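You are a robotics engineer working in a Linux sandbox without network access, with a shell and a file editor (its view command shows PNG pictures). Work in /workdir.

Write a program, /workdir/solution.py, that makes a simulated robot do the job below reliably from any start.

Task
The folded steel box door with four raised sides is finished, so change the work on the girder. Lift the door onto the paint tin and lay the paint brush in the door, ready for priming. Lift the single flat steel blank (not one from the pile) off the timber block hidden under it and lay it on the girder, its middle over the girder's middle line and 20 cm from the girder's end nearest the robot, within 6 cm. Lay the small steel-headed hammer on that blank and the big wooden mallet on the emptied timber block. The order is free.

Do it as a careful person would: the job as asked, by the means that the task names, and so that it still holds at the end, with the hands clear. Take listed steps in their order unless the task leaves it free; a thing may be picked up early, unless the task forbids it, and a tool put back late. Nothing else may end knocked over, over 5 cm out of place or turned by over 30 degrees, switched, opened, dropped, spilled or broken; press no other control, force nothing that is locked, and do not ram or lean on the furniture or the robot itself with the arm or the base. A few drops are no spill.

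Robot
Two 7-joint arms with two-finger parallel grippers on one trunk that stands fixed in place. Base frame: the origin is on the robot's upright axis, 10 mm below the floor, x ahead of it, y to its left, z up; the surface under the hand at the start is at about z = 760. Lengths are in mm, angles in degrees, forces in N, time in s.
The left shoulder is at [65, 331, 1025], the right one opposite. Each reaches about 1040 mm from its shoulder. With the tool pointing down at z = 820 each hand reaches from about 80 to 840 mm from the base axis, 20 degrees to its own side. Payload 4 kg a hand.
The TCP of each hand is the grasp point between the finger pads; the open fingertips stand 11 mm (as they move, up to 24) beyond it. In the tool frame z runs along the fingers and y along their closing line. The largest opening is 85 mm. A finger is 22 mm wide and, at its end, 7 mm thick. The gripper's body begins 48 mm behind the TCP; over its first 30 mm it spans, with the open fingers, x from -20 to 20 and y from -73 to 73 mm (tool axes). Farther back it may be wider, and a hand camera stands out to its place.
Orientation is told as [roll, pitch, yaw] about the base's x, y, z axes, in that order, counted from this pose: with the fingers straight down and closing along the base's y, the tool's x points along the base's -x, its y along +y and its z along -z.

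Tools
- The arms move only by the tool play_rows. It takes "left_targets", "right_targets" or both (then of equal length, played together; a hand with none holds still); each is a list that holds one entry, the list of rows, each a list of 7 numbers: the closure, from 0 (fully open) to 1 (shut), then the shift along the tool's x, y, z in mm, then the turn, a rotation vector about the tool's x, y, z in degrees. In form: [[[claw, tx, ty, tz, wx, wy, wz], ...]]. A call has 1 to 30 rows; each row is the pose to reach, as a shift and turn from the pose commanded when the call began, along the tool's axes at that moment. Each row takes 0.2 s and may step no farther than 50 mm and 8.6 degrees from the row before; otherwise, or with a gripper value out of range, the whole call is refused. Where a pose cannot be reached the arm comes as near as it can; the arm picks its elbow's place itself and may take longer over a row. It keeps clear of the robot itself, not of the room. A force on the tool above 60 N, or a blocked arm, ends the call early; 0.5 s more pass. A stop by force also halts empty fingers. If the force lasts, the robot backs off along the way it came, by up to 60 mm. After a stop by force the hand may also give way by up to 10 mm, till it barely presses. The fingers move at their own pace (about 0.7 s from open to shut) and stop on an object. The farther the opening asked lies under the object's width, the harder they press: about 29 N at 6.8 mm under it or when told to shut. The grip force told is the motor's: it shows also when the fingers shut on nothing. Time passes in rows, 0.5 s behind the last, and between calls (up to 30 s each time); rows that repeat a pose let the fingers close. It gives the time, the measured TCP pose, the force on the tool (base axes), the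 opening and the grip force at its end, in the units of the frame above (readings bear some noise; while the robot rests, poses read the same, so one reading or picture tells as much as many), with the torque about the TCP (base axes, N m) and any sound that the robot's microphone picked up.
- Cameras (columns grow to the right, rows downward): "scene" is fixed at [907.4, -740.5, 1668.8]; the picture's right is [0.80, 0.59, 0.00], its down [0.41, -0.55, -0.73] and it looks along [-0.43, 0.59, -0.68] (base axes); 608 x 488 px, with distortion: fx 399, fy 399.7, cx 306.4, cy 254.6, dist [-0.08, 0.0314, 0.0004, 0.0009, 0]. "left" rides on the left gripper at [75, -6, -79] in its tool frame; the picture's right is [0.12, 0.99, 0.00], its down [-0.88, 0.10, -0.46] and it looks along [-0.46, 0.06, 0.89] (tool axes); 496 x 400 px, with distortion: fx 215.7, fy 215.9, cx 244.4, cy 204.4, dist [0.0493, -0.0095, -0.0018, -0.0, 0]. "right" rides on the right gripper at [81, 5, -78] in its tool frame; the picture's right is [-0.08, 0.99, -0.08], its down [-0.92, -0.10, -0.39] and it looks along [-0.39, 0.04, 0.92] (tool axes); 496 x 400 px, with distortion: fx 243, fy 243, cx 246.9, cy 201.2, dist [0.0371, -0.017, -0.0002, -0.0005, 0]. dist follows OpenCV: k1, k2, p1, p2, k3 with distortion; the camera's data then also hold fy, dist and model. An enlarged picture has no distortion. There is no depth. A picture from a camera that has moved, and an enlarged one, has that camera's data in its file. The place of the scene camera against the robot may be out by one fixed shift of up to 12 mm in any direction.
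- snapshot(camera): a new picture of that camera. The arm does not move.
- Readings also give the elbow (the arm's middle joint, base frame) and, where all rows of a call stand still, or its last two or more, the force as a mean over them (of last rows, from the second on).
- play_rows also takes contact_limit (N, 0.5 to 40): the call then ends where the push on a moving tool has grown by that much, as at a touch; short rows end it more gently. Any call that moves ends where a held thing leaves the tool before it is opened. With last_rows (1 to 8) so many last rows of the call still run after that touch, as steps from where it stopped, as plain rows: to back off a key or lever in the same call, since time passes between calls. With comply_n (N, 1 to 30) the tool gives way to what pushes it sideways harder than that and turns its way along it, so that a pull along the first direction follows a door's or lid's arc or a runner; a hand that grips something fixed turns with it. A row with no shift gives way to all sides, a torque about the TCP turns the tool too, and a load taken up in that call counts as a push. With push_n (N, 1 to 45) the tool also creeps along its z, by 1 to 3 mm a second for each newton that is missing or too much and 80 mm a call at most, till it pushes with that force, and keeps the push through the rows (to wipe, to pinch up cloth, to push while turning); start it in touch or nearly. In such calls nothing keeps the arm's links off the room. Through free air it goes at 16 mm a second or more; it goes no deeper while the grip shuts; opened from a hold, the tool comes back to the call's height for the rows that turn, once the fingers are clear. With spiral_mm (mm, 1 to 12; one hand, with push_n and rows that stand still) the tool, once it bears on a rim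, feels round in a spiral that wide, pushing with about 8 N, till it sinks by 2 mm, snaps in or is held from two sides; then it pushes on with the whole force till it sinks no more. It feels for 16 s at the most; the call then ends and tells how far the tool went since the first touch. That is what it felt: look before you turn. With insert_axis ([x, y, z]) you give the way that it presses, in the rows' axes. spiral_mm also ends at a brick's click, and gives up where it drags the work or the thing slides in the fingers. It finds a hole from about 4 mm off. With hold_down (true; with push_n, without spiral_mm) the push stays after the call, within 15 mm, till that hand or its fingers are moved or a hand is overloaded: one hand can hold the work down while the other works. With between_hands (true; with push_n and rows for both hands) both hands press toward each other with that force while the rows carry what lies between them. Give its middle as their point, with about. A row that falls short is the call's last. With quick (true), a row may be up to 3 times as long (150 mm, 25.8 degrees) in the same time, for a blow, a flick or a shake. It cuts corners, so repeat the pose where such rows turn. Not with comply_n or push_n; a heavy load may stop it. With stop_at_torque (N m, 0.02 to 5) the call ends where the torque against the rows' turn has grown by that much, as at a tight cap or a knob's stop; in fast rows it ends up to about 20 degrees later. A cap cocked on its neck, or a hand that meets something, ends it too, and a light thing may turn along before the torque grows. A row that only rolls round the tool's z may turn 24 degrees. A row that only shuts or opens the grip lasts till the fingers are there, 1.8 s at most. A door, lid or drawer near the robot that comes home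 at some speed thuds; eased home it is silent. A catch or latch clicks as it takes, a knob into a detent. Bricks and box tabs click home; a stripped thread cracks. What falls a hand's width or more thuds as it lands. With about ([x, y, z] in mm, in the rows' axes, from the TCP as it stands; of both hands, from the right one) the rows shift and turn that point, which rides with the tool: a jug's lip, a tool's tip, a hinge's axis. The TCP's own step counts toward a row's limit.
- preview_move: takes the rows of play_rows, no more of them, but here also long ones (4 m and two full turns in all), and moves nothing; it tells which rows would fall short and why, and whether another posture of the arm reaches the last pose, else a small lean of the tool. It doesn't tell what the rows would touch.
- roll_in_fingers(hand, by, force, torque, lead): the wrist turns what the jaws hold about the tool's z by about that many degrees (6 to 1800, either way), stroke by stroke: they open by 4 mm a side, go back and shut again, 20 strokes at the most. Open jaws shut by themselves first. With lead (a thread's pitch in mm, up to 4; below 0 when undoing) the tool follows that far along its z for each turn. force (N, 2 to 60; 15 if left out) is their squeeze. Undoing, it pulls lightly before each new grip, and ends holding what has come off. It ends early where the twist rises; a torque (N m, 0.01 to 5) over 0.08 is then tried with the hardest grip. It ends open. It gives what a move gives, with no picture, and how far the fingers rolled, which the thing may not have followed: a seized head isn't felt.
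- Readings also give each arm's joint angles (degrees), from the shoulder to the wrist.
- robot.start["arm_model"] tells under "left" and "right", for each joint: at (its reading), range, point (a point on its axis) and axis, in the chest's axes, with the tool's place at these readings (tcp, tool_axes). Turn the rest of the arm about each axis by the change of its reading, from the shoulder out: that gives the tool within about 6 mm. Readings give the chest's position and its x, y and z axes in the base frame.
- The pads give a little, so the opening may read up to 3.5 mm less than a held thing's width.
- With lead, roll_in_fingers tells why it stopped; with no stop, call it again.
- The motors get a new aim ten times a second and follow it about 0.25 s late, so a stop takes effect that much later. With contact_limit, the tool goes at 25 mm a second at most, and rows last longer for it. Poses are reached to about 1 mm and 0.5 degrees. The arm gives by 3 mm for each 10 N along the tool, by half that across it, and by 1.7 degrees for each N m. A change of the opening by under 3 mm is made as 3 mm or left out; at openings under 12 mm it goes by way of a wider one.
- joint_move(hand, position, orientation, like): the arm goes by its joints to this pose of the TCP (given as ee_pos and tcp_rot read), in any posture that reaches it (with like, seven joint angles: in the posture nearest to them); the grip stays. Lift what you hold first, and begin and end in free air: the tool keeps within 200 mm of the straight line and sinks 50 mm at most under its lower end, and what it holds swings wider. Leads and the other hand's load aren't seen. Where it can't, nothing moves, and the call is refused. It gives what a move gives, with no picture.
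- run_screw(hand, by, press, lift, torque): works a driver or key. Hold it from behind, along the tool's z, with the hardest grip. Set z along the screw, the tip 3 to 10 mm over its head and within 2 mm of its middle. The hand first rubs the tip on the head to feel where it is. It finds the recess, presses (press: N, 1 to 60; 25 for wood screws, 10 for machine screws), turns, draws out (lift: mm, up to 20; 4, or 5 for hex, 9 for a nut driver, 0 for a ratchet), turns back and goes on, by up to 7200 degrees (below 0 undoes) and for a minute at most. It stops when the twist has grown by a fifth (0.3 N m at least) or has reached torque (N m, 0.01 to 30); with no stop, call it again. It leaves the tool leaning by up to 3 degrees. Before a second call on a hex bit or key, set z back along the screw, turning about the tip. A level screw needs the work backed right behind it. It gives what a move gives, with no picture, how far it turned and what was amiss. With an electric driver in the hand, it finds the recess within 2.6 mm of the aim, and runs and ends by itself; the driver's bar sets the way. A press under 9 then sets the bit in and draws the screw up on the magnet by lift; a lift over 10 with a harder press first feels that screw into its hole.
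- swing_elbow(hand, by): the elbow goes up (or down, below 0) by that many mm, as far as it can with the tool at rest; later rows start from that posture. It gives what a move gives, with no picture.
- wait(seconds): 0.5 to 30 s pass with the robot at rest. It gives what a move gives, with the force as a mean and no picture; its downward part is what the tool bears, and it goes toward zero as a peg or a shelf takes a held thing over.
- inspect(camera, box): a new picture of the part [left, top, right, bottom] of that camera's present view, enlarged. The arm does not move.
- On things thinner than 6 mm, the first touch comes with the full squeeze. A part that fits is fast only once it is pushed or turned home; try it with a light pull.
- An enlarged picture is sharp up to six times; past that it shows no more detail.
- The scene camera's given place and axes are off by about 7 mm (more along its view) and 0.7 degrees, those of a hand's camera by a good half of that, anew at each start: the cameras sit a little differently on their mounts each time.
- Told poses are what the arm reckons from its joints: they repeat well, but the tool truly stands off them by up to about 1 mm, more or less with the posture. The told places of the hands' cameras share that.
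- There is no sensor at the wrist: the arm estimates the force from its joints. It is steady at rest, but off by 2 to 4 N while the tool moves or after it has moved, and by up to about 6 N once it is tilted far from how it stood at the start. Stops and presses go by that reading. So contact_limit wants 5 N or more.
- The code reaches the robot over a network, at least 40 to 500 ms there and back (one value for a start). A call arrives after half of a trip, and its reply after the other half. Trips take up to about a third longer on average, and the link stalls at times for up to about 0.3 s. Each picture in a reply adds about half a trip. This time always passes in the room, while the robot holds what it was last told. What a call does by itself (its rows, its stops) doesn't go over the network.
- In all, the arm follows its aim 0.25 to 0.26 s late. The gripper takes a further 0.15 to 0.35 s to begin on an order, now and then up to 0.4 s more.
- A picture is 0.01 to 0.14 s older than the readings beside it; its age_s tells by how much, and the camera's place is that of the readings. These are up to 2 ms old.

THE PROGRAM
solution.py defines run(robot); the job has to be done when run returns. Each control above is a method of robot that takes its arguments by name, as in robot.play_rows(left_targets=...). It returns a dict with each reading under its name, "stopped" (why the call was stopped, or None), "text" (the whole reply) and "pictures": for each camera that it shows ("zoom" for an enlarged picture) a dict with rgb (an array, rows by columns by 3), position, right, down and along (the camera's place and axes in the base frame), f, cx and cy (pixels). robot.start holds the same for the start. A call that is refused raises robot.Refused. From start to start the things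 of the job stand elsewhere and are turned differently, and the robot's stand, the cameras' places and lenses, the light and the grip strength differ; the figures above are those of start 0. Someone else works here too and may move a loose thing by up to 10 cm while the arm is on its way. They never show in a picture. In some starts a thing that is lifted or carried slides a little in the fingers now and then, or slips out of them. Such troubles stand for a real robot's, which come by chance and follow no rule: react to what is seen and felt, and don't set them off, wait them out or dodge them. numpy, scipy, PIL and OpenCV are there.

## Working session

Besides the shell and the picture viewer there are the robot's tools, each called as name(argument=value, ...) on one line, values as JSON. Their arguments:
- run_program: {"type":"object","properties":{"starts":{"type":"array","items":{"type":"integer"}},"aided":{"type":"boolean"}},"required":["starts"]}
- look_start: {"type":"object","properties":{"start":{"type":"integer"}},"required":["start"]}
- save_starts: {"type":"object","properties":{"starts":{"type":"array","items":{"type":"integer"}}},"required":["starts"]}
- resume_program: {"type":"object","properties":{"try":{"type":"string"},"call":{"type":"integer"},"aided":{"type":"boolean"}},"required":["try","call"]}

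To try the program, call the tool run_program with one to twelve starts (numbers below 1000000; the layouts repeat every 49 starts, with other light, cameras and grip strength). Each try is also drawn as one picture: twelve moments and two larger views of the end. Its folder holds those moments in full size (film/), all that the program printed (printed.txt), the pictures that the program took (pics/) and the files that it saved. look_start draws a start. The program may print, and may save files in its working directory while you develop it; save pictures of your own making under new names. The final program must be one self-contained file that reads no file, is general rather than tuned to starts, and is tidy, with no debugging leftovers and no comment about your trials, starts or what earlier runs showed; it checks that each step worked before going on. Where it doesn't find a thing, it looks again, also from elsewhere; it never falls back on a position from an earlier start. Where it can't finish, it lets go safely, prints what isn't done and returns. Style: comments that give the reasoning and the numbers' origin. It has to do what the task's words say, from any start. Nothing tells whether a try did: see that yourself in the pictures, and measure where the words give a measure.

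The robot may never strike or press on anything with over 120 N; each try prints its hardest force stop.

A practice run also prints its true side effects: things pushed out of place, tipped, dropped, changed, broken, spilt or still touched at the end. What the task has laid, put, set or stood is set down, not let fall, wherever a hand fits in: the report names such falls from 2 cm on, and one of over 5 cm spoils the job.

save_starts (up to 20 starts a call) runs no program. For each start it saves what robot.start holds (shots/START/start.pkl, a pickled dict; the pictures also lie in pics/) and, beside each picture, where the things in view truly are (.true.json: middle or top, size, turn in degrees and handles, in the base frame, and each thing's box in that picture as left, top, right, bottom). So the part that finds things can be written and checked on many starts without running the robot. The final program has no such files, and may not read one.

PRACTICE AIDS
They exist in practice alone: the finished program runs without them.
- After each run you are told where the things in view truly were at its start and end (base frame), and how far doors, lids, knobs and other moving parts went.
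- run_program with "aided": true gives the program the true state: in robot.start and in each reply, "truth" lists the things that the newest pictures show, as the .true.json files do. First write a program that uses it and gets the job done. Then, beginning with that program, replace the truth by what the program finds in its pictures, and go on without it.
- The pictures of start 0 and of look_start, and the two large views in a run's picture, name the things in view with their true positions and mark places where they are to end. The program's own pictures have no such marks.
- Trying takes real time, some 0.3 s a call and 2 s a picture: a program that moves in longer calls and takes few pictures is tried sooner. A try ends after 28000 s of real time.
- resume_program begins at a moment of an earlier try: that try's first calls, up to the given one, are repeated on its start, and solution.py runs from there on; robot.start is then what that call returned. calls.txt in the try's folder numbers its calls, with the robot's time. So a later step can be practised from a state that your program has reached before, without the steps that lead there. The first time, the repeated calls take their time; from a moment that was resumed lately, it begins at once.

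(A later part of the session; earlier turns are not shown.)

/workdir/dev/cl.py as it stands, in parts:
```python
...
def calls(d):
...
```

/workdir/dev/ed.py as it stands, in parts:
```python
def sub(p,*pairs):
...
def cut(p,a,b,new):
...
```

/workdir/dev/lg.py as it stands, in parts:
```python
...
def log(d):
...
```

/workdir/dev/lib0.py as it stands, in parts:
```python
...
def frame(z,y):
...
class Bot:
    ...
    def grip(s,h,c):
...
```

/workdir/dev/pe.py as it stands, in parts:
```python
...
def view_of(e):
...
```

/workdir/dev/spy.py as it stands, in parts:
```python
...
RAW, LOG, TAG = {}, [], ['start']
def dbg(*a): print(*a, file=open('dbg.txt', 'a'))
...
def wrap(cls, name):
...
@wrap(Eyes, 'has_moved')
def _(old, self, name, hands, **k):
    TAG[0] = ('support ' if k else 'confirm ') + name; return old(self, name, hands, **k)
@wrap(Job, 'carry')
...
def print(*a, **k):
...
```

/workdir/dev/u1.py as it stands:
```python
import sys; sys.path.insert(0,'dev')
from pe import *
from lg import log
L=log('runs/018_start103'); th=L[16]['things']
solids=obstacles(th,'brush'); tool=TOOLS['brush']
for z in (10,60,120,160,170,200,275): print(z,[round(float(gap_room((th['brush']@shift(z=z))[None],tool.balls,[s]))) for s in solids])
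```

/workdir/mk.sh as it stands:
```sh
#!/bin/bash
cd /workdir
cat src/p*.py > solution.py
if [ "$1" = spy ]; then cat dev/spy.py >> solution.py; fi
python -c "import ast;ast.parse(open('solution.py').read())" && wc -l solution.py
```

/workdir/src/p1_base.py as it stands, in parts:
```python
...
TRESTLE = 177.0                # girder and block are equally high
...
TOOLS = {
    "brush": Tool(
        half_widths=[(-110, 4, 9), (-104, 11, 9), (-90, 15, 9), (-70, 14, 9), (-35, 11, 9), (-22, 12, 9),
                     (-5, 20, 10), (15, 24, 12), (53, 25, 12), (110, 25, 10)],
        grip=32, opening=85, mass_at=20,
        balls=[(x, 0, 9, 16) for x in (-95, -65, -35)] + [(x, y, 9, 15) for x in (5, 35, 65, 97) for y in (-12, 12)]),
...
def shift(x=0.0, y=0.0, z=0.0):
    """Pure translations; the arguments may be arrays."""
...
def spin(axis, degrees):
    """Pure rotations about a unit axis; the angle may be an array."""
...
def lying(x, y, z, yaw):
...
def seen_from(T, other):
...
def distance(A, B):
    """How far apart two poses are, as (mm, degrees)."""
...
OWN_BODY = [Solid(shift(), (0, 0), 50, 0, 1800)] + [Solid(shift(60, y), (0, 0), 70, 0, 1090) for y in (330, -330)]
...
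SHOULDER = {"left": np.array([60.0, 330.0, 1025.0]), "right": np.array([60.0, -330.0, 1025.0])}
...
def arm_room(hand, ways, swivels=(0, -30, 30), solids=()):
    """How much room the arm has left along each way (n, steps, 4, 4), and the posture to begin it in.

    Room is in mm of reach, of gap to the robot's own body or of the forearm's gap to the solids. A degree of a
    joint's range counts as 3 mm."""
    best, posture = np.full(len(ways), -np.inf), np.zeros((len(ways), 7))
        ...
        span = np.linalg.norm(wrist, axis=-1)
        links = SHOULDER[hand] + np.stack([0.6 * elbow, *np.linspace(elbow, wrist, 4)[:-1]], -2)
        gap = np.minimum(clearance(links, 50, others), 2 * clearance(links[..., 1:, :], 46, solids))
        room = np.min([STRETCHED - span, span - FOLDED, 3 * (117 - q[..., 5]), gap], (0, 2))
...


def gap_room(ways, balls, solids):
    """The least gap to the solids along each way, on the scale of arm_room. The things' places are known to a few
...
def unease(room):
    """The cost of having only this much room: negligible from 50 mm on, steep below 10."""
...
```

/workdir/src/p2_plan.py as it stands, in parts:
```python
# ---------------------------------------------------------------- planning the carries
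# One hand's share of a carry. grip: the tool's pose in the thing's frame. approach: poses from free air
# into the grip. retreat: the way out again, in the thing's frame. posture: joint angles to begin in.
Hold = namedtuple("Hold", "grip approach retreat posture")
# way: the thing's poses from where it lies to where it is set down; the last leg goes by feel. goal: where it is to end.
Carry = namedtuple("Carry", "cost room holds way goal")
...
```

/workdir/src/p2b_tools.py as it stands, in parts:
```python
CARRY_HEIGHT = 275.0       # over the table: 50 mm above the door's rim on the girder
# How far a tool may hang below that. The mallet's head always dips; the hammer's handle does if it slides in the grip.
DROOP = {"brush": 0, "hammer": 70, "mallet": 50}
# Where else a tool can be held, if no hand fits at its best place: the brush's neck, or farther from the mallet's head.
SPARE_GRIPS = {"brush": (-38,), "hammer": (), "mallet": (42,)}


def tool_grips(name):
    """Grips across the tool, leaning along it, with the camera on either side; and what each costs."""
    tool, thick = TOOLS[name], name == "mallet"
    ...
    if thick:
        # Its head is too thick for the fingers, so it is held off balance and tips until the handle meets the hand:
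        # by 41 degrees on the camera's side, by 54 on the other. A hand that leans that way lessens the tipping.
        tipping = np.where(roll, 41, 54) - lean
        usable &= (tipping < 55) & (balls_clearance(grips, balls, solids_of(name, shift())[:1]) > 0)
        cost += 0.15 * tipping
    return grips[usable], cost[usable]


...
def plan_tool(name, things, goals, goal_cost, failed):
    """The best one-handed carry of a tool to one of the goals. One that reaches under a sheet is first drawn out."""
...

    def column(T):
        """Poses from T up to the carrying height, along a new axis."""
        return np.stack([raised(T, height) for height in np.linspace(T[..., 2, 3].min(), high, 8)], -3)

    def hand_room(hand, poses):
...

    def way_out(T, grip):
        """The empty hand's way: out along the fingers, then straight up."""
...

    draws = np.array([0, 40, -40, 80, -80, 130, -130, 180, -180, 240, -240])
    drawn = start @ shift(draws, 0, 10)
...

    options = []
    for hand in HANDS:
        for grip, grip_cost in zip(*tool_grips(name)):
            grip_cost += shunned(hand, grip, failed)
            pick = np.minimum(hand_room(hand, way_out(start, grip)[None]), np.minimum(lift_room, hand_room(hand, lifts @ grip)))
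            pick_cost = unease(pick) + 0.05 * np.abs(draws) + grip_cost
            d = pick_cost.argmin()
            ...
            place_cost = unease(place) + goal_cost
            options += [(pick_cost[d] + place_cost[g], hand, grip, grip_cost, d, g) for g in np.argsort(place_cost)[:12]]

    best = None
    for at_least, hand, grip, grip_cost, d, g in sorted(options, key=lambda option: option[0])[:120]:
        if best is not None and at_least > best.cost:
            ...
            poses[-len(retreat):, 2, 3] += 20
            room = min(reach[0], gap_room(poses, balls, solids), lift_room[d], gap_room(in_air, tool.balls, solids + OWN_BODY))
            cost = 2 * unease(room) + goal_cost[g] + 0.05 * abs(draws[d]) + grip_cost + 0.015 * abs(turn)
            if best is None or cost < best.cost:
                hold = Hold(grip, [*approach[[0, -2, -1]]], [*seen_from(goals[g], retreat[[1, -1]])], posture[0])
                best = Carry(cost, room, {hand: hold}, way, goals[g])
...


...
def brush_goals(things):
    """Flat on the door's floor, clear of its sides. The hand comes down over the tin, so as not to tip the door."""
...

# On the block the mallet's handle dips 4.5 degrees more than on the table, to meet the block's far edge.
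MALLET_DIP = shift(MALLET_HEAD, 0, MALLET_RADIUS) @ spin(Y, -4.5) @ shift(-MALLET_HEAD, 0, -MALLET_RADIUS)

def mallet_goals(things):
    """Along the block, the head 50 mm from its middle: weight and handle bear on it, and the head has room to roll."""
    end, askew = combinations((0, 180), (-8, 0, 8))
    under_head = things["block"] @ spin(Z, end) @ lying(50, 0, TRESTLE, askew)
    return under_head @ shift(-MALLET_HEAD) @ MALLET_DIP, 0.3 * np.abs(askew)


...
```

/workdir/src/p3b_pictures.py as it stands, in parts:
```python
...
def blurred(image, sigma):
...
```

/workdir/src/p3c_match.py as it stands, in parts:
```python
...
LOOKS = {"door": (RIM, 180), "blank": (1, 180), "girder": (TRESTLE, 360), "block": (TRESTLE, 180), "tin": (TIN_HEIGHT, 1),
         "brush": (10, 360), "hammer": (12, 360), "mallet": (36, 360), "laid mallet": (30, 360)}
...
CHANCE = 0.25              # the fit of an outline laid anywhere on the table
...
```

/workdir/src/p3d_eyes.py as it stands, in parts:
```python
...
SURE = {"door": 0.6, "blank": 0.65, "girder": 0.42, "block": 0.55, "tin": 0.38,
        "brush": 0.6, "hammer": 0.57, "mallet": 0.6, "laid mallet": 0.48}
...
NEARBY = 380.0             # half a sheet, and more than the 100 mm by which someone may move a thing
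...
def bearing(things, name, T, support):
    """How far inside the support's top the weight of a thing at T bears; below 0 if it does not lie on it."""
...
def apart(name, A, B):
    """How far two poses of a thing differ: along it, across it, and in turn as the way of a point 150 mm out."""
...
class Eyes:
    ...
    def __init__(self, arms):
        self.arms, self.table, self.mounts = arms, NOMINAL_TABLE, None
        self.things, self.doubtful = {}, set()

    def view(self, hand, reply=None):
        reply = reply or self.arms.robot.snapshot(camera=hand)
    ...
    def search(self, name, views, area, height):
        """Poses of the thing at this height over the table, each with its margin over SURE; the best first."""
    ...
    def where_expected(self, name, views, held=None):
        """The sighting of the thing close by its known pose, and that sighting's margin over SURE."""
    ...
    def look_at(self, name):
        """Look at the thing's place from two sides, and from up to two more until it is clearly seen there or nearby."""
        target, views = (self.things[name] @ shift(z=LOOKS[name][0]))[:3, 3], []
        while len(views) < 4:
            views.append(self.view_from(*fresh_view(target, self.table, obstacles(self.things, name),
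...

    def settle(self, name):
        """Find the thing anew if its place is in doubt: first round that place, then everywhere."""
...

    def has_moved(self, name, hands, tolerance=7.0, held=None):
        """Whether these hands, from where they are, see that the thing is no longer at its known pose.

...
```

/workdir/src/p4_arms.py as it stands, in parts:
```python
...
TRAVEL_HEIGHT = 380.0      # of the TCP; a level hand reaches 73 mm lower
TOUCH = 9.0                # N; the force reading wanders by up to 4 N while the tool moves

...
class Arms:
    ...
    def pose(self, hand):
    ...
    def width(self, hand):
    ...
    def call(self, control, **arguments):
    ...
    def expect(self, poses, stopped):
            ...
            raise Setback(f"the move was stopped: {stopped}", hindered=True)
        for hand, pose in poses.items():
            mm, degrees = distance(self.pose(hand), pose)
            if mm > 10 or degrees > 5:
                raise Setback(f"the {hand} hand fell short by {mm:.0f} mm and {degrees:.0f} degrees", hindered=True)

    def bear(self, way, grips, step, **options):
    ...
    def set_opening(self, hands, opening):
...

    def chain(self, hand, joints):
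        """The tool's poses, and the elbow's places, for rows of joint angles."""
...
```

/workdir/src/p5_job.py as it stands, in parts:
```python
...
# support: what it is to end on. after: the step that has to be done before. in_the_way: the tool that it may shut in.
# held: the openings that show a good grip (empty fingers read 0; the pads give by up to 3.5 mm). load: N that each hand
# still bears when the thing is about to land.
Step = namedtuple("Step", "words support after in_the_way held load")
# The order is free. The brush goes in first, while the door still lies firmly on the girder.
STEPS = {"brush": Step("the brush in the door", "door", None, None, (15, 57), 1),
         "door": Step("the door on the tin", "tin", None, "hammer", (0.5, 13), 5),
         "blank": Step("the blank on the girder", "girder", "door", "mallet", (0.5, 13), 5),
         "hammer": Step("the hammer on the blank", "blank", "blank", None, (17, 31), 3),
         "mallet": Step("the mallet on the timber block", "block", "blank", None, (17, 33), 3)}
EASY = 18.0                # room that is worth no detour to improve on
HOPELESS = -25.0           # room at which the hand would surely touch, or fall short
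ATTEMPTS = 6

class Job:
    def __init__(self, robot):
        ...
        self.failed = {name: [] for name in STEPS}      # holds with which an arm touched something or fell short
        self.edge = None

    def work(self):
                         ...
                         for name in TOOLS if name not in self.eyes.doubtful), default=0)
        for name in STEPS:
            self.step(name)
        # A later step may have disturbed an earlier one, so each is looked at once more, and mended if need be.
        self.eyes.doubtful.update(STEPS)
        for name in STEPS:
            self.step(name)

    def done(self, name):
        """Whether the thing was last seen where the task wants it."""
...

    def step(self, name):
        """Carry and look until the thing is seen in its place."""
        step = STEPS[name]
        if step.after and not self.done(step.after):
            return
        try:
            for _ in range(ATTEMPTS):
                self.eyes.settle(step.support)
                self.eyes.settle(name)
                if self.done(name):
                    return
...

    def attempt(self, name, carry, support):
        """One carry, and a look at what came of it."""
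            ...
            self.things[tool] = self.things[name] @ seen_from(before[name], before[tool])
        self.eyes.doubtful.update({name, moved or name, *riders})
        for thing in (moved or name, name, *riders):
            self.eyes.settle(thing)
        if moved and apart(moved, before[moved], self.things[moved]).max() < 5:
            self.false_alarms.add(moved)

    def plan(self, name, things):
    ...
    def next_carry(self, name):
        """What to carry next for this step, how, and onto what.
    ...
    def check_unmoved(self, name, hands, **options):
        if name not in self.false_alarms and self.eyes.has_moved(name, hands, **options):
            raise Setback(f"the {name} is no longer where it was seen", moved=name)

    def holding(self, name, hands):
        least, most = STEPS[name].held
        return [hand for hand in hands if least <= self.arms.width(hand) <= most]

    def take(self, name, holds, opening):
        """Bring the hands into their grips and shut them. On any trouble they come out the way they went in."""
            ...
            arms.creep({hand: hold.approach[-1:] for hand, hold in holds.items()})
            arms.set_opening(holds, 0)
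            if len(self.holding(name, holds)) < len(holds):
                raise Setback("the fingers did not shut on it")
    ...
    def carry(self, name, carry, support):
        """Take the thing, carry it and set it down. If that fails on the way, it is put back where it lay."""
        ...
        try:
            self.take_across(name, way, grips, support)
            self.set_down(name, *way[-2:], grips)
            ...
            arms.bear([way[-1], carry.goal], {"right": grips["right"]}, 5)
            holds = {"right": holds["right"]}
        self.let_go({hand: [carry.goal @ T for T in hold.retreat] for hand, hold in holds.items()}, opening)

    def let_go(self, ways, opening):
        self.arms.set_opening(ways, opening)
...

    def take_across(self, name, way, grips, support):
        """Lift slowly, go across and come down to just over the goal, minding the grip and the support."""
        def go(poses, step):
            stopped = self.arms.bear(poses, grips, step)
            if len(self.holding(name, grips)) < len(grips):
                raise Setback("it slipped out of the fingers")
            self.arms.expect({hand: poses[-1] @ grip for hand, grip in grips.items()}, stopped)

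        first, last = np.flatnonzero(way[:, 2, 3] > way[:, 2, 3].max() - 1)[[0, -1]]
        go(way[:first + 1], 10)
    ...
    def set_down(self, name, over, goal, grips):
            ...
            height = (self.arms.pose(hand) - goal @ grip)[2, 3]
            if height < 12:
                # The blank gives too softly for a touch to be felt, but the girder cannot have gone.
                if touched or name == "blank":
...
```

View /workdir/v/sheet.png

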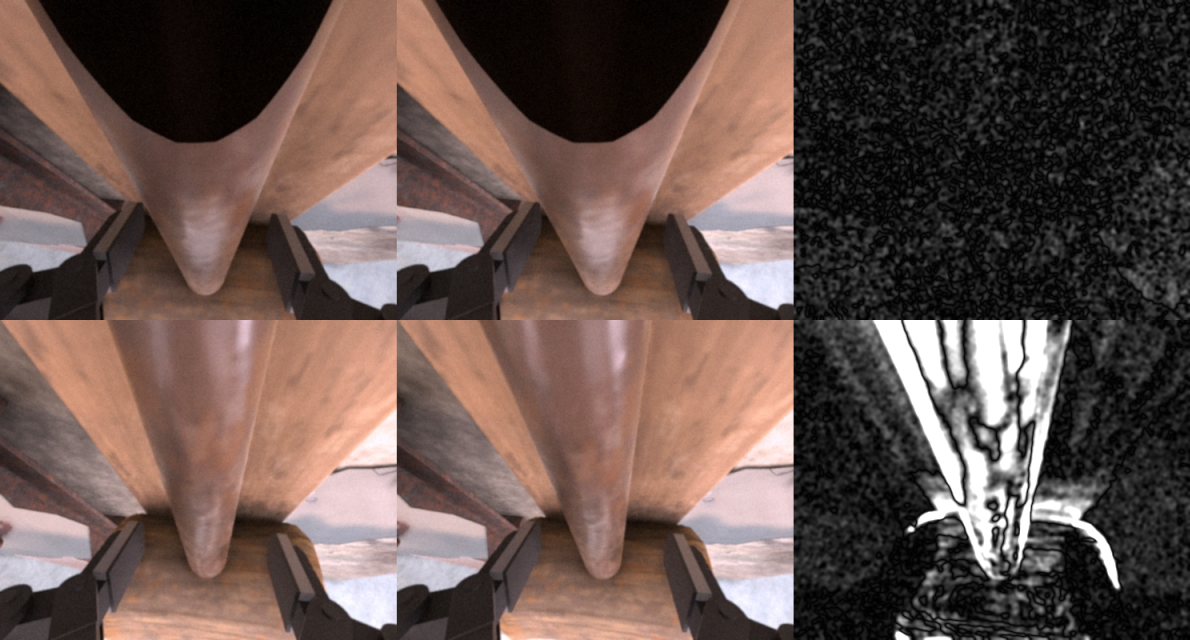

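```bash
cd /workdir && export OMP_NUM_THREADS=1
cat dev/ed.py; cat > /tmp/e1.py <<'E'
import sys; sys.path.insert(0,'dev')
from ed import *
sub('src/p2_plan.py',
('''# One hand's share of a carry. grip: the tool's pose in the thing's frame. approach: poses from free air
# into the grip. retreat: the way out again, in the thing's frame. posture: joint angles to begin in.
Hold = namedtuple("Hold", "grip approach retreat posture")''',
'''# One hand's share of a carry. grip: the tool's pose in the thing's frame. approach: poses from free air
# into the grip. retreat: the way out again, in the thing's frame. posture: joint angles to begin in.
# width: that of the thing between the fingers, which for the sheets is 1 mm.
Hold = namedtuple("Hold", "grip approach retreat posture width", defaults=[1.0])'''))
sub('src/p2b_tools.py',
('''# How far a tool may hang below that. The mallet's head always dips; the hammer's handle does if it slides in the grip.
DROOP = {"brush": 0, "hammer": 70, "mallet": 50}''',
'''# How far a tool may hang below that. The mallet's head mostly dips; a handle does if its tool slides in the grip.
DROOP = {"brush": 40, "hammer": 70, "mallet": 50}'''),
('''with the camera on either side; and what each costs."""''','''with the camera on either side; each with its width and cost."""'''),
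('''A hand that leans that way lessens the tipping.
''','''A hand that leans that way lessens the tipping,
        # but one that leans farther than that would rest on the handle.
'''),
('''usable &= (tipping < 55) & (balls''','''usable &= (0 < tipping) & (tipping < 55) & (balls'''),
('''return grips[usable], cost[usable]''','''return zip(grips[usable], 2 * half_width[usable], cost[usable])'''),
('''for grip, grip_cost in zip(*tool_grips(name)):''','''for grip, width, grip_cost in tool_grips(name):'''),
('''            pick = np.minimum(hand_room(hand, way_out(start, grip)[None]), np.minimum(lift_room, hand_room(hand, lifts @ grip)))
            pick_cost = unease(pick) + 0.05 * np.abs(draws) + grip_cost''',
'''            pick = np.minimum(hand_room(hand, way_out(start, grip)[None]), hand_room(hand, lifts @ grip))
            pick_cost = unease(pick) + draw_cost + grip_cost'''),
('''            options += [(pick_cost[d] + place_cost[g], hand, grip, grip_cost, d, g) for g in np.argsort(place_cost)[:12]]''',
'''            options += [(pick_cost[d] + place_cost[g], hand, grip, width, grip_cost, d, g) for g in np.argsort(place_cost)[:12]]'''),
('''for at_least, hand, grip, grip_cost, d, g in''','''for at_least, hand, grip, width, grip_cost, d, g in'''),
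('''            room = min(reach[0], gap_room(poses, balls, solids), lift_room[d], gap_room(in_air, tool.balls, solids + OWN_BODY))
            cost = 2 * unease(room) + goal_cost[g] + 0.05 * abs(draws[d]) + grip_cost + 0.015 * abs(turn)''',
'''            room = min(reach[0], gap_room(poses, balls, solids), gap_room(in_air, tool.balls, solids + OWN_BODY))
            cost = 2 * unease(room) + goal_cost[g] + draw_cost[d] + grip_cost + 0.015 * abs(turn)'''),
('''retreat[[1, -1]])], posture[0])''','''retreat[[1, -1]])], posture[0], width)'''),
('''# On the block the mallet's handle dips 4.5 degrees more''','''# On the block the mallet's handle dips 5.5 degrees more'''),
('spin(Y, -4.5)','spin(Y, -5.5)'),
('''the head 50 mm from its middle: weight and handle bear on it, and the head has room to roll."""''','''the head 35 mm past its middle: the mallet's weight and middle are then both over the block."""'''),
('lying(50, 0, TRESTLE, askew)','lying(35, 0, TRESTLE, askew)'),
)
cut('src/p2b_tools.py','    draws = np.array([0, 40','    options = []','''    draws = np.array([(0, 0)] + [(s * x, s * y) for x, y in DRAWS for s in (1, -1)])
    drawn = start @ shift(*draws.T, 10)
    drawing = start @ shift(*(draws.T[..., None] * [0.33, 0.67, 1]), 10)
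    lifts = np.concatenate([drawing[:, :2], column(drawn)], 1)
    # A tool that lies close beside something can do no better than not to come closer while it is drawn out.
    draw_cost = 0.05 * np.abs(draws).sum(-1)
    for solid in solids + OWN_BODY:
        before, during, rising = (unease(gap_room(way, tool.balls, [solid])) for way in (drawing[0], drawing, column(drawn, 30)))
        draw_cost += np.maximum(during - before, 0) + rising

''')
sub('src/p2b_tools.py',
('''    def column(T):''','''    def column(T, count=8):'''),
('''T[..., 2, 3].min(), high, 8)''','''T[..., 2, 3].min(), high, count)'''),
('''SPARE_GRIPS = {"brush": (-38,), "hammer": (), "mallet": (42,)}
''','''SPARE_GRIPS = {"brush": (-38,), "hammer": (), "mallet": (42,)}
# How far a tool may be drawn along or across itself, either way, before it is lifted.
DRAWS = [(40, 0), (80, 0), (130, 0), (180, 0), (240, 0), (0, 35), (0, 70)]
'''))
E
python /tmp/e1.py; sed -n 48,112p src/p2b_tools.py; cat dev/t8.py
```

```text
def sub(p,*pairs):
    s=open(p).read()
    for a,b in pairs:
        assert a in s,(p,a)
        s=s.replace(a,b)
    open(p,'w').write(s)
def cut(p,a,b,new):
    s=open(p).read(); i=s.index(a); j=s.index(b,i) if b else len(s)
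    open(p,'w').write(s[:i]+new+s[j:])

def plan_tool(name, things, goals, goal_cost, failed):
    """The best one-handed carry of a tool to one of the goals. One that reaches under a sheet is first drawn out."""
    start, tool = things[name], TOOLS[name]
    solids = obstacles(things, name)
    high = things["girder"][2, 3] + CARRY_HEIGHT + DROOP[name]
    balls = hand_balls(tool.opening)

    def raised(T, height):
        T = T.copy()
        T[..., 2, 3] = np.maximum(T[..., 2, 3], height)
        return T

    def column(T, count=8):
        """Poses from T up to the carrying height, along a new axis."""
        return np.stack([raised(T, height) for height in np.linspace(T[..., 2, 3].min(), high, count)], -3)

    def hand_room(hand, poses):
        return np.minimum(arm_room(hand, poses, (0,))[0], gap_room(poses, balls, solids))

    def way_out(T, grip):
        """The empty hand's way: out along the fingers, then straight up."""
        clear = T @ grip @ shift(z=-55)
        return np.concatenate([(T @ grip)[..., None, :, :], column(clear)], -3)

    draws = np.array([(0, 0)] + [(s * x, s * y) for x, y in DRAWS for s in (1, -1)])
    drawn = start @ shift(*draws.T, 10)
    drawing = start @ shift(*(draws.T[..., None] * [0.33, 0.67, 1]), 10)
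    lifts = np.concatenate([drawing[:, :2], column(drawn)], 1)
    # A tool that lies close beside something can do no better than not to come closer while it is drawn out.
    draw_cost = 0.05 * np.abs(draws).sum(-1)
    for solid in solids + OWN_BODY:
        before, during, rising = (unease(gap_room(way, tool.balls, [solid])) for way in (drawing[0], drawing, column(drawn, 30)))
        draw_cost += np.maximum(during - before, 0) + rising

    options = []
    for hand in HANDS:
        for grip, width, grip_cost in tool_grips(name):
            grip_cost += shunned(hand, grip, failed)
            pick = np.minimum(hand_room(hand, way_out(start, grip)[None]), hand_room(hand, lifts @ grip))
            pick_cost = unease(pick) + draw_cost + grip_cost
            d = pick_cost.argmin()
            place = arm_room(hand, np.stack([goals @ grip, raised(goals, high) @ grip], 1), (0,))[0]
            place_cost = unease(place) + goal_cost
            options += [(pick_cost[d] + place_cost[g], hand, grip, width, grip_cost, d, g) for g in np.argsort(place_cost)[:12]]

    best = None
    for at_least, hand, grip, width, grip_cost, d, g in sorted(options, key=lambda option: option[0])[:120]:
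        if best is not None and at_least > best.cost:
            break
        # Across with the hand on a straight line, while the tool turns about it one way round or the other.
        down = landing(name, goals[g])
        a, b = lifts[d, -1] @ shift(tool.grip), raised(down[0], high) @ shift(tool.grip)
        short_turn = wrapped(yaw_of(b) - yaw_of(a))
        for turn in (short_turn, short_turn - 360 * np.sign(short_turn)):
            share = np.linspace(0, 1, 13)[1:]
            x, y = (a[:2, 3] + share[:, None] * (b[:2, 3] - a[:2, 3])).T
            across = lying(x, y, high, yaw_of(a) + share * turn) @ shift(-tool.grip)
            approach, retreat = way_out(start, grip)[::-1], way_out(goals[g], grip)
            way = np.array([start, start @ shift(z=10), drawn[d], lifts[d, -1], *across, *down, goals[g]])
            in_air = np.concatenate([across, column(down[0])[::-1]])
            poses = np.concatenate([approach, lifts[d] @ grip, in_air @ grip, retreat])
            reach, posture = arm_room(hand, poses[None], solids=solids)
            # What the tool is laid on is no obstacle, so the last of the way is judged 20 mm higher.
            poses[-len(retreat):, 2, 3] += 20
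"""whole job planned offline on true layouts"""
import sys; sys.path.insert(0,'dev')
import off,glob,time,types
from tab import truth
for f in sorted(glob.glob('src/p*.py')): exec(compile(open(f).read(),f,'exec'))
def job_for(th):
    start={h+'_grip_width':85 for h in HANDS}
    job=Job(types.SimpleNamespace(start=start)); job.things.update(th); job.eyes.table=th['girder'][2,3]
    job.edge=min(seen_from(th['girder'],weight_of(n,th[n]))[0,3] for n in TOOLS)
    return job
def plan_all(job):
    o='';low=99
    for step in STEPS:
        for _ in range(3):
            try: n,c,sup=job.next_carry(step)
            except Setback as e: o+=f' | {step} HOPELESS'; low=-99; break
            o+=' | %s%s %s %.0f'%('' if sup else 'PARK ',n[:2],''.join(h[0] for h in c.holds) if n in TOOLS else '',c.room); low=min(low,c.room)
            if n in TOOLS and abs(seen_from(c.way[0],c.way[2])[0,3])>1: o+=' d%.0f'%seen_from(c.way[0],c.way[2])[0,3]
            if n=='door': job.things['brush']=c.goal@seen_from(job.things['door'],job.things['brush']); o+=' s%.0f'%distance(c.goal,c.way[-1])[0]
            job.things[n]=lying(*c.goal[:2,3],(c.goal@shift(MALLET_HEAD))[2,3],yaw_of(c.goal))
            if sup: break
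    return low,o
if __name__=='__main__':
    for s in [int(a) for a in sys.argv[1:]] or range(49):
        t=time.time(); low,o=plan_all(job_for(off.things_of(truth(s)))); print(s,'%.0fs'%(time.time()-t),o,flush=True)
```

```bash
cd /workdir && export OMP_NUM_THREADS=1 && cat > /tmp/e2.py <<'E'
import sys; sys.path.insert(0,'dev')
from ed import *
sub('src/p4_arms.py',
('''        for hand, pose in poses.items():
            mm, degrees = distance(self.pose(hand), pose)
''','''        for hand, pose in poses.items():
            if distance(self.pose(hand), pose)[0] > 5:      # a nearly straight arm arrives late
                self.call("wait", seconds=1)
            mm, degrees = distance(self.pose(hand), pose)
'''),
('''    def chain(self, hand, joints):''','''    def grasp(self, holds):
        """Shut the fingers just far enough for their full force. Shut on nothing, their tips would reach into the table."""
        self.set_opening(holds, max(min(hold.width for hold in holds.values()) - SQUEEZE, 0))

    def holding(self, holds):
        """The hands whose fingers press on something of about the expected width."""
        return [hand for hand, hold in holds.items() if self.readings[f"{hand}_finger_force"] > 5
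                and max(hold.width - SQUEEZE, 0) + 0.5 <= self.width(hand) <= hold.width + SQUEEZE]

    def chain(self, hand, joints):'''),
('''TOUCH = 9.0 ''','''SQUEEZE = 12.0             # the fingers press fully from 6.8 mm under a thing's width, and widths vary along a handle
TOUCH = 9.0 '''))
sub('src/p3d_eyes.py',
('''        self.things, self.doubtful = {}, set()
''','''        self.things, self.doubtful = {}, set()
        self.last_look = []        # the views in which a thing was last sought
'''),
('''        target, views = (self.things[name] @ shift(z=LOOKS[name][0]))[:3, 3], []
''','''        target = (self.things[name] @ shift(z=LOOKS[name][0]))[:3, 3]
        views = self.last_look = []
'''))
cut('src/p3d_eyes.py','    def has_moved(',None,'''    def has_moved(self, name, views, tolerance=7.0, held=None):
        """Whether these views show that the thing is no longer at its known pose.

        `held` gives the present pose of what the hands hold, since that hides part of the view."""
        T = self.things[name]
        sighting, margin = self.where_expected(name, views, held)
        if sighting.share < 0.3:
            return False
        if (apart(name, T, sighting.pose) * [0.6, 1, 0.6]).max() > tolerance:
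            return True
        if name not in TOOLS:
            return sighting.in_sight < 0.8 * SURE[name]
        # From close by, a tool fits its rough outline poorly, and a handle pushed along itself still lies on its old
        # edges. So a tool has to fit better than by chance, and nowhere else better than here.
        better, other = self.search(name, views, (T[:2, 3] - NEARBY, T[:2, 3] + NEARBY), T[2, 3] - self.table)[0]
        return sighting.in_sight < CHANCE + 0.1 or better > margin + 0.05 and apart(name, T, other).max() > 15

    def all_still(self, hand):
        """Whether nothing moves before this hand's camera for two seconds."""
        before = self.view(hand)
        self.arms.call("wait", seconds=2)
        a, b = (blurred(view.image[..., 0], 2).ravel() for view in (before, self.view(hand)))
        # The exposure differs between pictures. With that taken out, grain leaves 2 % and a moving edge 20 %.
        return np.percentile(np.abs(b - np.polyval(np.polyfit(a - a.mean(), b, 2), a - a.mean())), 99.5) < 0.06
''')
sub('src/p5_job.py',
('''# held: the openings that show a good grip (empty fingers read 0; the pads give by up to 3.5 mm). load: N that each hand
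# still bears when the thing is about to land.
Step = namedtuple("Step", "words support after in_the_way held load")''',
'''# load: N that each hand still bears when the thing is about to land.
Step = namedtuple("Step", "words support after in_the_way load")'''),
('(15, 57), ',''),('(0.5, 13), ',''),('(17, 31), ',''),('(17, 33), ',''),
('ATTEMPTS = 6','ROUNDS = 8                 # of looking and carrying, for each step'),
('''        self.edge = None
''','''        self.rounds = dict.fromkeys(STEPS, 0)
        self.edge = None
'''),
('''        for name in STEPS:
            self.step(name)
        # A later step may have disturbed an earlier one, so each is looked at once more, and mended if need be.
        self.eyes.doubtful.update(STEPS)
        for name in STEPS:
            self.step(name)
''','''        self.do_steps()
        # A later step may have disturbed an earlier one unseen, so each is looked at once more, and mended if need be.
        self.eyes.doubtful.update(STEPS)
        self.do_steps()

    def do_steps(self):
        """Work on the first step that is not seen to be done, until none is left that is worth another round."""
        while due := [name for name, step in STEPS.items()
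                      if self.rounds[name] < ROUNDS and not self.done(name) and (not step.after or self.done(step.after))]:
            self.rounds[due[0]] += 1
            try:
                self.step(due[0])
            except Setback as setback:
                print(f"Cannot get {STEPS[due[0]].words}: {setback}.")
                self.rounds[due[0]] += ROUNDS // 2      # it has been sought everywhere, or no way was found
'''),
('''        self.eyes.doubtful.update({name, moved or name, *riders})
        for thing in (moved or name, name, *riders):
            self.eyes.settle(thing)
''','''        self.eyes.doubtful.update({name, moved or name, *riders})
        for thing in (moved or name, name, *riders):
            self.eyes.settle(thing)
        if name in TOOLS and support and self.eyes.has_moved(support, self.eyes.last_look):
            self.eyes.doubtful.add(support)
'''),
('''self.eyes.has_moved(name, hands, **options):''','''self.eyes.has_moved(name, [*map(self.eyes.view, hands)], **options):'''),
('''    def holding(self, name, hands):
        least, most = STEPS[name].held
        return [hand for hand in hands if least <= self.arms.width(hand) <= most]

''',''),
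('''            arms.set_opening(holds, 0)
            if len(self.holding(name, holds)) < len(holds):''','''            arms.grasp(holds)
            if len(arms.holding(holds)) < len(holds):'''),
('''            self.take_across(name, way, grips, support)''','''            self.take_across(name, carry, grips, support)'''),
('''    def take_across(self, name, way, grips, support):''','''    def take_across(self, name, carry, grips, support):'''),
('''            if len(self.holding(name, grips)) < len(grips):''','''            if len(self.arms.holding(carry.holds)) < len(grips):'''),
('''        first, last = np.flat''','''        way = carry.way
        first, last = np.flat'''),
('''            if height < 12:
''','''            if height < 18:       # it may have slid that far in the fingers
'''),
('''self.holding(name, grips)
        hand =''','''self.arms.holding(carry.holds)
        hand ='''),
('''            holds = {"right": holds["right"]}
''','''            holds = {"right": holds["right"]}
        if name == "mallet":
            self.steady(holds, opening)
'''),
('''    def let_go(self, ways, opening):''','''    def steady(self, holds, opening):
        """The mallet's head is longer than the block is wide. Once let go, it may rock on the block's edges and so walk
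        along them. The fingers stay round the handle, and calm it until it lies still."""
        for _ in range(6):
            self.arms.set_opening(holds, opening)
            if self.eyes.all_still(*holds):
                return
            self.arms.grasp(holds)

    def let_go(self, ways, opening):'''),
)
cut('src/p5_job.py','    def step(self, name):','    def attempt(','''    def step(self, name):
        """Look at what is in doubt, and make the next carry unless the thing is seen in its place."""
        self.eyes.settle(STEPS[name].support)
        self.eyes.settle(name)
        if not self.done(name):
            if name == "door" and bearing(self.things, name, self.things[name], "tin") < 0:
                self.eyes.look_at("tin")      # it was last seen a good while ago, and the door will hide it
            self.attempt(*self.next_carry(name))

''')
sub('dev/spy.py',('''def _(old, self, name, hands, **k):
    TAG[0] = ('support ' if k else 'confirm ') + name; return old(self, name, hands, **k)''','''def _(old, self, name, views, **k):
    if views is self.last_look: TAG[0] = 'under ' + name
    return old(self, name, views, **k)
@wrap(Job, 'check_unmoved')
def _(old, self, name, hands, **k):
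    TAG[0] = ('support ' if k else 'confirm ') + name; return old(self, name, hands, **k)
@wrap(Eyes, 'all_still')
def _(old, self, hand):
    TAG[0] = 'still x'; r = old(self, hand); dbg('  still', r); return r'''))
sub('dev/t8.py',('''if n in TOOLS and abs(seen_from(c.way[0],c.way[2])[0,3])>1: o+=' d%.0f'%seen_from(c.way[0],c.way[2])[0,3]''','''if n in TOOLS and distance(c.way[1],c.way[2])[0]>1: o+=' d%.0f,%.0f'%tuple(seen_from(c.way[0],c.way[2])[:2,3]+.01)'''))
E
python /tmp/e2.py && ./mk.sh spy && cat > dev/u5.py <<'E'
import sys; sys.path.insert(0,'dev')
from pe import *
for d in sorted(sum((glob.glob(f'runs/{a}*') for a in sys.argv[1:]),[])):
  L=[e for e in log(d) if e['tag'].split()[0] in('fast','slow','creep','still')]; o=[]
  for i in range(0,len(L)-1,2):
    a,b=(blurred(view_of(L[i+k]).image[...,0],2).ravel() for k in (0,1))
    o.append('%.3f'%np.percentile(np.abs(b - np.polyval(np.polyfit(a - a.mean(), b, 2), a - a.mean())), 99.5))
  print(d,*o)
E
python dev/u5.py 022; cat >> dev/u1.py <<'E'
c=plan_tool('brush',th,*brush_goals(th),[]); print(c.room,c.cost,seen_from(c.way[0],c.way[2])[:3,3])
E
python dev/u1.py | tail -1; (python dev/t8.py $(seq 0 24) > /tmp/t8a.txt 2>&1 &) ; python dev/t8.py $(seq 25 48) > /tmp/t8b.txt 2>&1; sleep 20; cat /tmp/t8a.txt /tmp/t8b.txt
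```

```text
1815 solution.py
runs/022_start109 0.094 0.049 0.060 0.051 0.421 0.404 0.422 0.408 0.406 0.418 0.414 0.392 0.418 0.406 0.413 0.377 0.425 0.418 0.410
52.45731910108202 9.396169939296431 [80.  0. 10.]
Still running in the background as job /tmp/bash_jobs.1000/de26c50acf16 (pid 4149).
```

```bash
cd /workdir && export OMP_NUM_THREADS=1 && python - <<'E'
import sys; sys.path.insert(0,'dev')
from ed import *
cut('src/p3d_eyes.py','        a, b = (blurred(view.image',None,'''        a, b = (blurred(np.exp(view.image[..., 0]), 2).ravel() for view in (before, self.view(hand)))
        # The exposure differs between pictures. With that taken out, grain leaves 3 % and a moving edge 30 %.
        change = b - np.polynomial.Polynomial.fit(a, b, 2)(a)
        return np.percentile(np.abs(change), 99.5) < 0.08 * b.mean()
''')
cut('dev/u5.py','    a,b=(blurred','  print(d','''    a,b=(blurred(np.exp(view_of(L[i+k]).image[...,0]),2).ravel() for k in (0,1))
    o.append('%.3f'%(np.percentile(np.abs(b - np.polynomial.Polynomial.fit(a, b, 2)(a)), 99.5)/b.mean()))
''')
E
python dev/u5.py 022; sleep 60; cat /tmp/t8a.txt /tmp/t8b.txt
```

```text
runs/022_start109 0.039 0.029 0.041 0.030 0.393 0.388 0.408 0.380 0.417 0.410 0.380 0.408 0.386 0.419 0.372 0.338 0.398 0.391 0.396
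0 29s  | br l 52 | do  51 s0 | bl  32 | ha l 59 | ma l 64
1 44s  | br l 44 | do  35 s100 | bl  57 | ha l 51 d40,0 | ma l 73
2 19s  | br l 52 | do  52 s0 | bl  15 | ha r 39 d0,35 | ma l 50
3 25s  | br l 49 | do  52 s0 | bl  34 | ha r 23 | ma l 67
4 40s  | br r 55 | do  40 s25 | bl  37 | ha r 59 | ma l 50
5 39s  | br r 52 d40,0 | do  24 s0 | bl  46 | ha r 44 d40,0 | ma l 67
6 21s  | br l 49 | do  54 s0 | bl  35 | ha l 59 | ma l 62
7 49s  | br l 55 | do  37 s75 | bl  39 | ha l 54 | ma l 70
8 33s  | br r 56 | do  53 s0 | bl  31 | ha r 58 d0,35 | ma l 70
9 70s  | br l 55 | PARK ha r 71 | do  35 s50 | bl  46 | ha l 59 | ma l 33
10 27s  | br r 28 d0,35 | do  52 s0 | bl  44 | ha l 59 d-40,0 | ma l 60
11 25s  | br l 52 | do  54 s0 | bl  18 | ha r 41 | ma l 50
12 46s  | br r 56 | do  29 s100 | bl  44 | ha r 27 d40,0 | ma l 70
13 34s  | br r 55 | do  52 s0 | bl  35 | ha r 59 | ma l 43 d0,-35
14 29s  | br r 27 | do  29 s0 | bl  37 | ha l 28 d80,0 | ma l 64
15 35s  | br l 33 d0,35 | PARK ha r 47 | do  52 s0 | bl  30 | ha r 41 | ma l 67
16 35s  | br l 43 | PARK ha r 92 | do  55 s0 | bl  27 | ha l 57 | ma l 52
17 23s  | br l 52 | do  70 s0 | bl  28 | ha l 57 | ma l 62
25 33s  | br r 55 | do  23 s25 | bl  23 | ha l 50 | ma l 51
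26 33s  | br r 55 | do  30 s0 | bl  37 | ha r 58 d-130,0 | ma l 63
27 28s  | br l 52 d0,35 | do  51 s0 | bl  45 | ha l 59 | ma l 48
28 46s  | br r 52 | do  26 s100 | bl  45 | ha r 33 d-40,0 | ma l 72
29 32s  | br l 43 | PARK ha r 84 | do  57 s0 | bl  25 | ha l 59 | ma l 48 d40,0
30 31s  | br l 52 | PARK ha r 81 | do  80 s0 | bl  17 | ha l 57 | ma l 67
31 39s  | br l 55 | PARK ha r 85 | do  54 s0 | bl  37 | ha l 59 | ma l 58
32 23s  | br l 49 | do  52 s0 | bl  16 | ha r 59 d-80,0 | ma l 54
33 37s  | br l 55 | do  24 s25 | bl  42 | ha r 59 | ma l 30 d0,-70
34 34s  | br l 52 d-40,0 | do  22 s25 | bl  27 | ha l 59 | ma l 48 d0,-35
35 38s  | br l 49 | PARK ha r 84 | do  51 s0 | bl  24 | ha l 57 | ma l 68
36 30s  | br r 53 | do  57 s0 | bl  46 | ha l 36 d-40,0 | ma l 69
37 25s  | br l 51 d-40,0 | do  56 s0 | bl  14 | ha r 29 d0,35 | ma l 69
38 33s  | br l 52 | do  41 s0 | bl  24 | ha l 59 | ma l 54
39 29s  | br l 55 | do  50 s0 | bl  49 | ha l 58 | ma l 58
40 28s  | br l 49 | do  49 s0 | bl  40 | ha r 40 d-40,0 | ma l 43 d130,0
41 25s  | br l 49 | do  48 s0 | bl  41 | ha l 56 | ma l 68
42 20s  | br l 52 | do  43 s0 | bl  12 | ha r 50 d-40,0 | ma l 36
43 44s  | br l 55 | PARK ha r 86 | do  53 s0 | bl  21 | ha l 59 | ma l 70
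44 28s  | br l 49 | do  45 s0 | bl  25 | ha l 59 d0,70 | ma l 58
```

```bash
cd /workdir && export OMP_NUM_THREADS=1 && grep -n -A22 "CARRY blank" runs/018_start100/dbg.txt | cut -c1-200; python - <<'E'
import sys; sys.path.insert(0,'dev')
from cl import calls
for n,c,k,s,l in calls('runs/018_start100'):
    if s and 'block' in s: print(n,s,l)
E
```

```text
47:CARRY blank to girder room 16 left right goal [668. -59. 938.] cpu 38
48-   REFUSED joint_move was refused: it found no way there; nothing moved {'hand': 'right', 'position': [538.7, 157.7, 1312.2], 'orientation': [-101.6, 24.1, 147.6], 'like': [32.8, 18.9, 0.2, 103.3, 
49-  confirm blank #32 fit 0.76 share 0.60 in_sight 0.92 [0. 1. 1.]
50-   c113 t=309 l p=[711, 489, 938] F=[0, -2, 2] w=1.3 g=35 
51-   c113 t=309 r p=[394, 186, 938] F=[-3, -2, 0] w=1.3 g=34 
52-   c114 t=312 l p=[711, 489, 1037] F=[-2, -2, -5] w=1.3 g=34 
53-   c114 t=312 r p=[395, 187, 1038] F=[0, -2, -3] w=1.3 g=35 
54-   c115 t=317 l p=[835, 86, 1040] F=[-1, -3, -4] w=1.3 g=34 
55-   c115 t=317 r p=[484, -175, 1037] F=[-3, -1, -3] w=1.3 g=35 
56-   c116 t=320 l p=[834, 84, 973] F=[-2, -1, -4] w=1.3 g=34 
57-   c116 t=320 r p=[482, -176, 973] F=[-3, -5, -1] w=1.3 g=34 
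58-   c117 t=326 l p=[835, 84, 946] F=[-1, -1, -4] w=1.3 g=34 stopped in row 29 (left hand): the arm was blocked; the commanded pose
59-   c117 t=326 r p=[483, -174, 936] F=[-1, -3, -3] w=1.3 g=35 stopped in row 29 (left hand): the arm was blocked; the commanded pose
60-   truth moved sheet metal blank [565.0, 326.0, 937.0] [671.0, -58.0, 937.0] -103.0 0
61-  find blank #34 fit 0.89 share 0.94 in_sight 0.90 [2. 0. 0.]
62- seen blank #34 margin 0.24 [671. -60. 938.] -13 err [0. 2. 1.] tilt 0
63-CARRY hammer to blank room 39 right goal [676. -83. 939.] cpu 39
64-  confirm hammer #35 fit 0.80 share 0.92 in_sight 0.86 [1. 1. 0.]
65-  confirm hammer #36 fit 0.75 share 0.79 in_sight 0.83 [2. 1. 0.]
66-   c139 t=388 r p=[461, -441, 787] F=[-1, -2, 2] w=24.7 g=41 
67-   c140 t=395 r p=[447, -479, 1033] F=[-1, 0, -1] w=24.7 g=41 
68-   c141 t=398 r p=[446, -478, 1132] F=[-2, -1, -2] w=24.7 g=41 
69-   c142 t=403 r p=[679, -78, 1131] F=[-2, -2, -2] w=24.7 g=40 
117 stopped in row 29 (left hand): the arm was blocked; the commanded pose is now the measured one {'stopped': 'stopped in row 29 (left hand): the arm was blocked; the commanded pose is now the measured one', 't': 326.5, 'left_ee_pos': [835.2, 84.1, 946.2], 'left_tcp_rot': [89.1, 1.1, -162.9], 'left_wrist_force': [-1.1, -1.1, -3.5], 'left_ft_torque': [0.1, 0.57, -0.18], 'left_grip_width': 1.3, 'left_finger_force': 34.1, 'left_joint angles': [-5.6, 78.9, -4.5, 40.8, -91.6, 76.7, 31.5], 'left_elbow': [470.0, 375.9, 1105.9], 'right_ee_pos': [483.1, -174.4, 936.2], 'right_tcp_rot': [-91.2, 0.1, 158.9], 'right_wrist_force': [-1.0, -2.7, -2.9], 'right_ft_torque': [0.03, 0.53, -0.18], 'right_grip_width': 1.3, 'right_finger_force': 34.7, 'right_joint angles': [-16.7, 58.8, 8.7, 125.3, 90.7, -98.6, -86.0], 'right_elbow': [403.7, -439.1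, 1241.9], "left joints allow a turn about the tool's z of": [140.0, -200.0], "right joints allow a turn about the tool's z of": [80.0, -260.0], 'the left forearm leant on something, up to 47 N': '', 'chest position': [0.3, 0.0, 1024.7], 'chest axes': [[1.0, 0.0, -0.0003], [0.0, 1.0, 0.0], [0.0003, 0.0, 1.0]], 'hardest press of base, trunk or arm so far': '37 N', 'stops so far': 1, 'stopped in row 29 (left hand)': 'the arm was blocked; the commanded pose is now the measured one'}
```

```bash
cd /workdir && export OMP_NUM_THREADS=1 && tail -n 7 /tmp/t8a.txt; tail -n 4 /tmp/t8b.txt; pkill -f t8.py; python - <<'E'
import sys; sys.path.insert(0,'dev')
from ed import *
sub('src/p1_base.py',('''        links = SHOULDER[hand] + np.stack([0.6 * elbow, *np.linspace(elbow, wrist, 4)[:-1]], -2)
''','''        forearm = [elbow + share * (wrist - elbow) for share in (0, 0.35, 0.6, 0.75, 0.88)]     # closer where it is low
        links = SHOULDER[hand] + np.stack([0.6 * elbow, *forearm], -2)
'''))
from cl import calls
import glob
for d in sorted(glob.glob('runs/01[68]*')):
    for n,c,k,s,l in calls(d):
        for key in l:
            if 'lean' in key or 'sound' in key or 'thud' in key or 'heard' in key: print(d,n,key,l[key])
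    print(d,l.get('hardest press of base, trunk or arm so far'))
E
cat dev/t9.py
```

```text
12 46s  | br r 56 | do  29 s100 | bl  44 | ha r 27 d40,0 | ma l 70
13 34s  | br r 55 | do  52 s0 | bl  35 | ha r 59 | ma l 43 d0,-35
14 29s  | br r 27 | do  29 s0 | bl  37 | ha l 28 d80,0 | ma l 64
15 35s  | br l 33 d0,35 | PARK ha r 47 | do  52 s0 | bl  30 | ha r 41 | ma l 67
16 35s  | br l 43 | PARK ha r 92 | do  55 s0 | bl  27 | ha l 57 | ma l 52
17 23s  | br l 52 | do  70 s0 | bl  28 | ha l 57 | ma l 62
18 32s  | br r 55 | do  48 s0 | bl  28 | ha r 59 | ma l 70
41 25s  | br l 49 | do  48 s0 | bl  41 | ha l 56 | ma l 68
42 20s  | br l 52 | do  43 s0 | bl  12 | ha r 50 d-40,0 | ma l 36
43 44s  | br l 55 | PARK ha r 86 | do  53 s0 | bl  21 | ha l 59 | ma l 70
44 28s  | br l 49 | do  45 s0 | bl  25 | ha l 59 d0,70 | ma l 58
runs/016_start42 None
runs/016_start43 135 the left forearm leant on something, up to 54 N 
runs/016_start43 136 the left forearm leant on something, up to 23 N 
runs/016_start43 137 the left forearm leant on something, up to 35 N 
runs/016_start43 138 the left forearm leant on something, up to 19 N 
runs/016_start43 170 the left forearm leant on something, up to 54 N 
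runs/016_start43 171 the left forearm leant on something, up to 20 N 
runs/016_start43 172 the left forearm leant on something, up to 50 N 
runs/016_start43 173 the left forearm leant on something, up to 15 N 
runs/016_start43 205 the left forearm leant on something, up to 38 N 
runs/016_start43 206 the left forearm leant on something, up to 10 N 
runs/016_start43 207 the left forearm leant on something, up to 39 N 
runs/016_start43 208 the left forearm leant on something, up to 15 N 
runs/016_start43 240 the left forearm leant on something, up to 46 N 
runs/016_start43 241 the left forearm leant on something, up to 15 N 
runs/016_start43 242 the left forearm leant on something, up to 51 N 
runs/016_start43 243 the left forearm leant on something, up to 22 N 
runs/016_start43 275 the left forearm leant on something, up to 63 N 
runs/016_start43 276 the left forearm leant on something, up to 24 N 
runs/016_start43 277 the left forearm leant on something, up to 42 N 
runs/016_start43 278 the left forearm leant on something, up to 13 N 
runs/016_start43 310 the left forearm leant on something, up to 64 N 
runs/016_start43 311 the left forearm leant on something, up to 28 N 
runs/016_start43 312 the left forearm leant on something, up to 44 N 
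runs/016_start43 313 the left forearm leant on something, up to 27 N 
runs/016_start43 314 the left forearm leant on something, up to 21 N 
runs/016_start43 359 the left forearm leant on something, up to 46 N 
runs/016_start43 360 the left forearm leant on something, up to 30 N 
runs/016_start43 361 the left forearm leant on something, up to 53 N 
runs/016_start43 362 the left forearm leant on something, up to 26 N 
runs/016_start43 394 the left forearm leant on something, up to 35 N 
runs/016_start43 395 the left forearm leant on something, up to 9 N 
runs/016_start43 396 the left forearm leant on something, up to 54 N 
runs/016_start43 397 the left forearm leant on something, up to 19 N 
runs/016_start43 429 the left forearm leant on something, up to 46 N 
runs/016_start43 430 the left forearm leant on something, up to 21 N 
runs/016_start43 431 the left forearm leant on something, up to 53 N 
runs/016_start43 432 the left forearm leant on something, up to 12 N 
runs/016_start43 464 the left forearm leant on something, up to 50 N 
runs/016_start43 465 the left forearm leant on something, up to 59 N 
runs/016_start43 466 the left forearm leant on something, up to 56 N 
runs/016_start43 467 the left forearm leant on something, up to 27 N 
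runs/016_start43 499 the left forearm leant on something, up to 50 N 
runs/016_start43 500 the left forearm leant on something, up to 21 N 
runs/016_start43 501 the left forearm leant on something, up to 38 N 
runs/016_start43 502 the left forearm leant on something, up to 19 N 
runs/016_start43 534 the left forearm leant on something, up to 40 N 
runs/016_start43 535 the left forearm leant on something, up to 35 N 
runs/016_start43 536 the left forearm leant on something, up to 58 N 
runs/016_start43 537 the left forearm leant on something, up to 19 N 
runs/016_start43 63 N
runs/016_start59 None
runs/016_start68 None
runs/016_start69 None
runs/016_start86 None
runs/018_start100 117 the left forearm leant on something, up to 47 N 
runs/018_start100 118 the left forearm leant on something, up to 9 N 
runs/018_start100 119 the left forearm leant on something, up to 18 N 
runs/018_start100 37 N
runs/018_start101 None
runs/018_start103 None
runs/018_start104 None
runs/018_start105 None
runs/018_start106 None
runs/018_start109 None
runs/018_start110 None
runs/018_start92 None
runs/018_start99 None
import sys; sys.path.insert(0,'dev')
from t8 import *
def parts(hand,poses,solids):
    o=[]
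    for sw in (0,-30,30):
        q,w,e=arm_posture(hand,poses,sw); span=np.linalg.norm(w,axis=-1)
        links=SHOULDER[hand]+np.stack([0.6*e,*np.linspace(e,w,4)[:-1]],-2); others=[b for b in OWN_BODY if b.frame[1,3]*SIDE[hand]<=0]
        d=dict(str=STRETCHED-span,fold=span-FOLDED,q6=3*(117-q[:,5]),links=clearance(links,50,others),fore=2*clearance(links[:,1:],46,solids),own=balls_clearance(poses,hand_balls(40)[8:],OWN_BODY),gap=6+2*balls_clearance(poses,hand_balls(34),solids))
        o.append((min(v.min() for v in d.values()),sw,' '.join('%s%.0f@%d'%(k,v.min(),v.argmin()) for k,v in d.items() if v.min()<30)))
    return max(o,key=lambda a:a[0])[1:]
for s in map(int,sys.argv[1:]):
    th=off.things_of(truth(s)); th['girder']=th['girder']@shift(4); th.pop('brush'); t=time.time(); c=choose_door_carry(th,[]); th['door']=c.goal; b=plan_blank(th,[]); g=seen_from(th['girder'],b.goal)
    print(s,'%.0fs'%(time.time()-t),'door r%.0f yaw%.0f off%.0f'%(c.room,yaw_of(c.goal)-yaw_of(th['girder']),np.linalg.norm((c.goal-th['tin'])[:2,3])),'blank r%.0f'%b.room,np.r_[g[:2,3],yaw_of(g)],'lift',(b.way[1]-b.way[0])[2,3])
    for h,o in b.holds.items():
        poses=np.array([*o.approach,*(T@o.grip for T in b.way[1:]),*(b.goal@T for T in o.retreat)])
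        print('    ',h,off.gd(o.grip),len(poses),*parts(h,poses,obstacles(th,'blank','door floor')))
```

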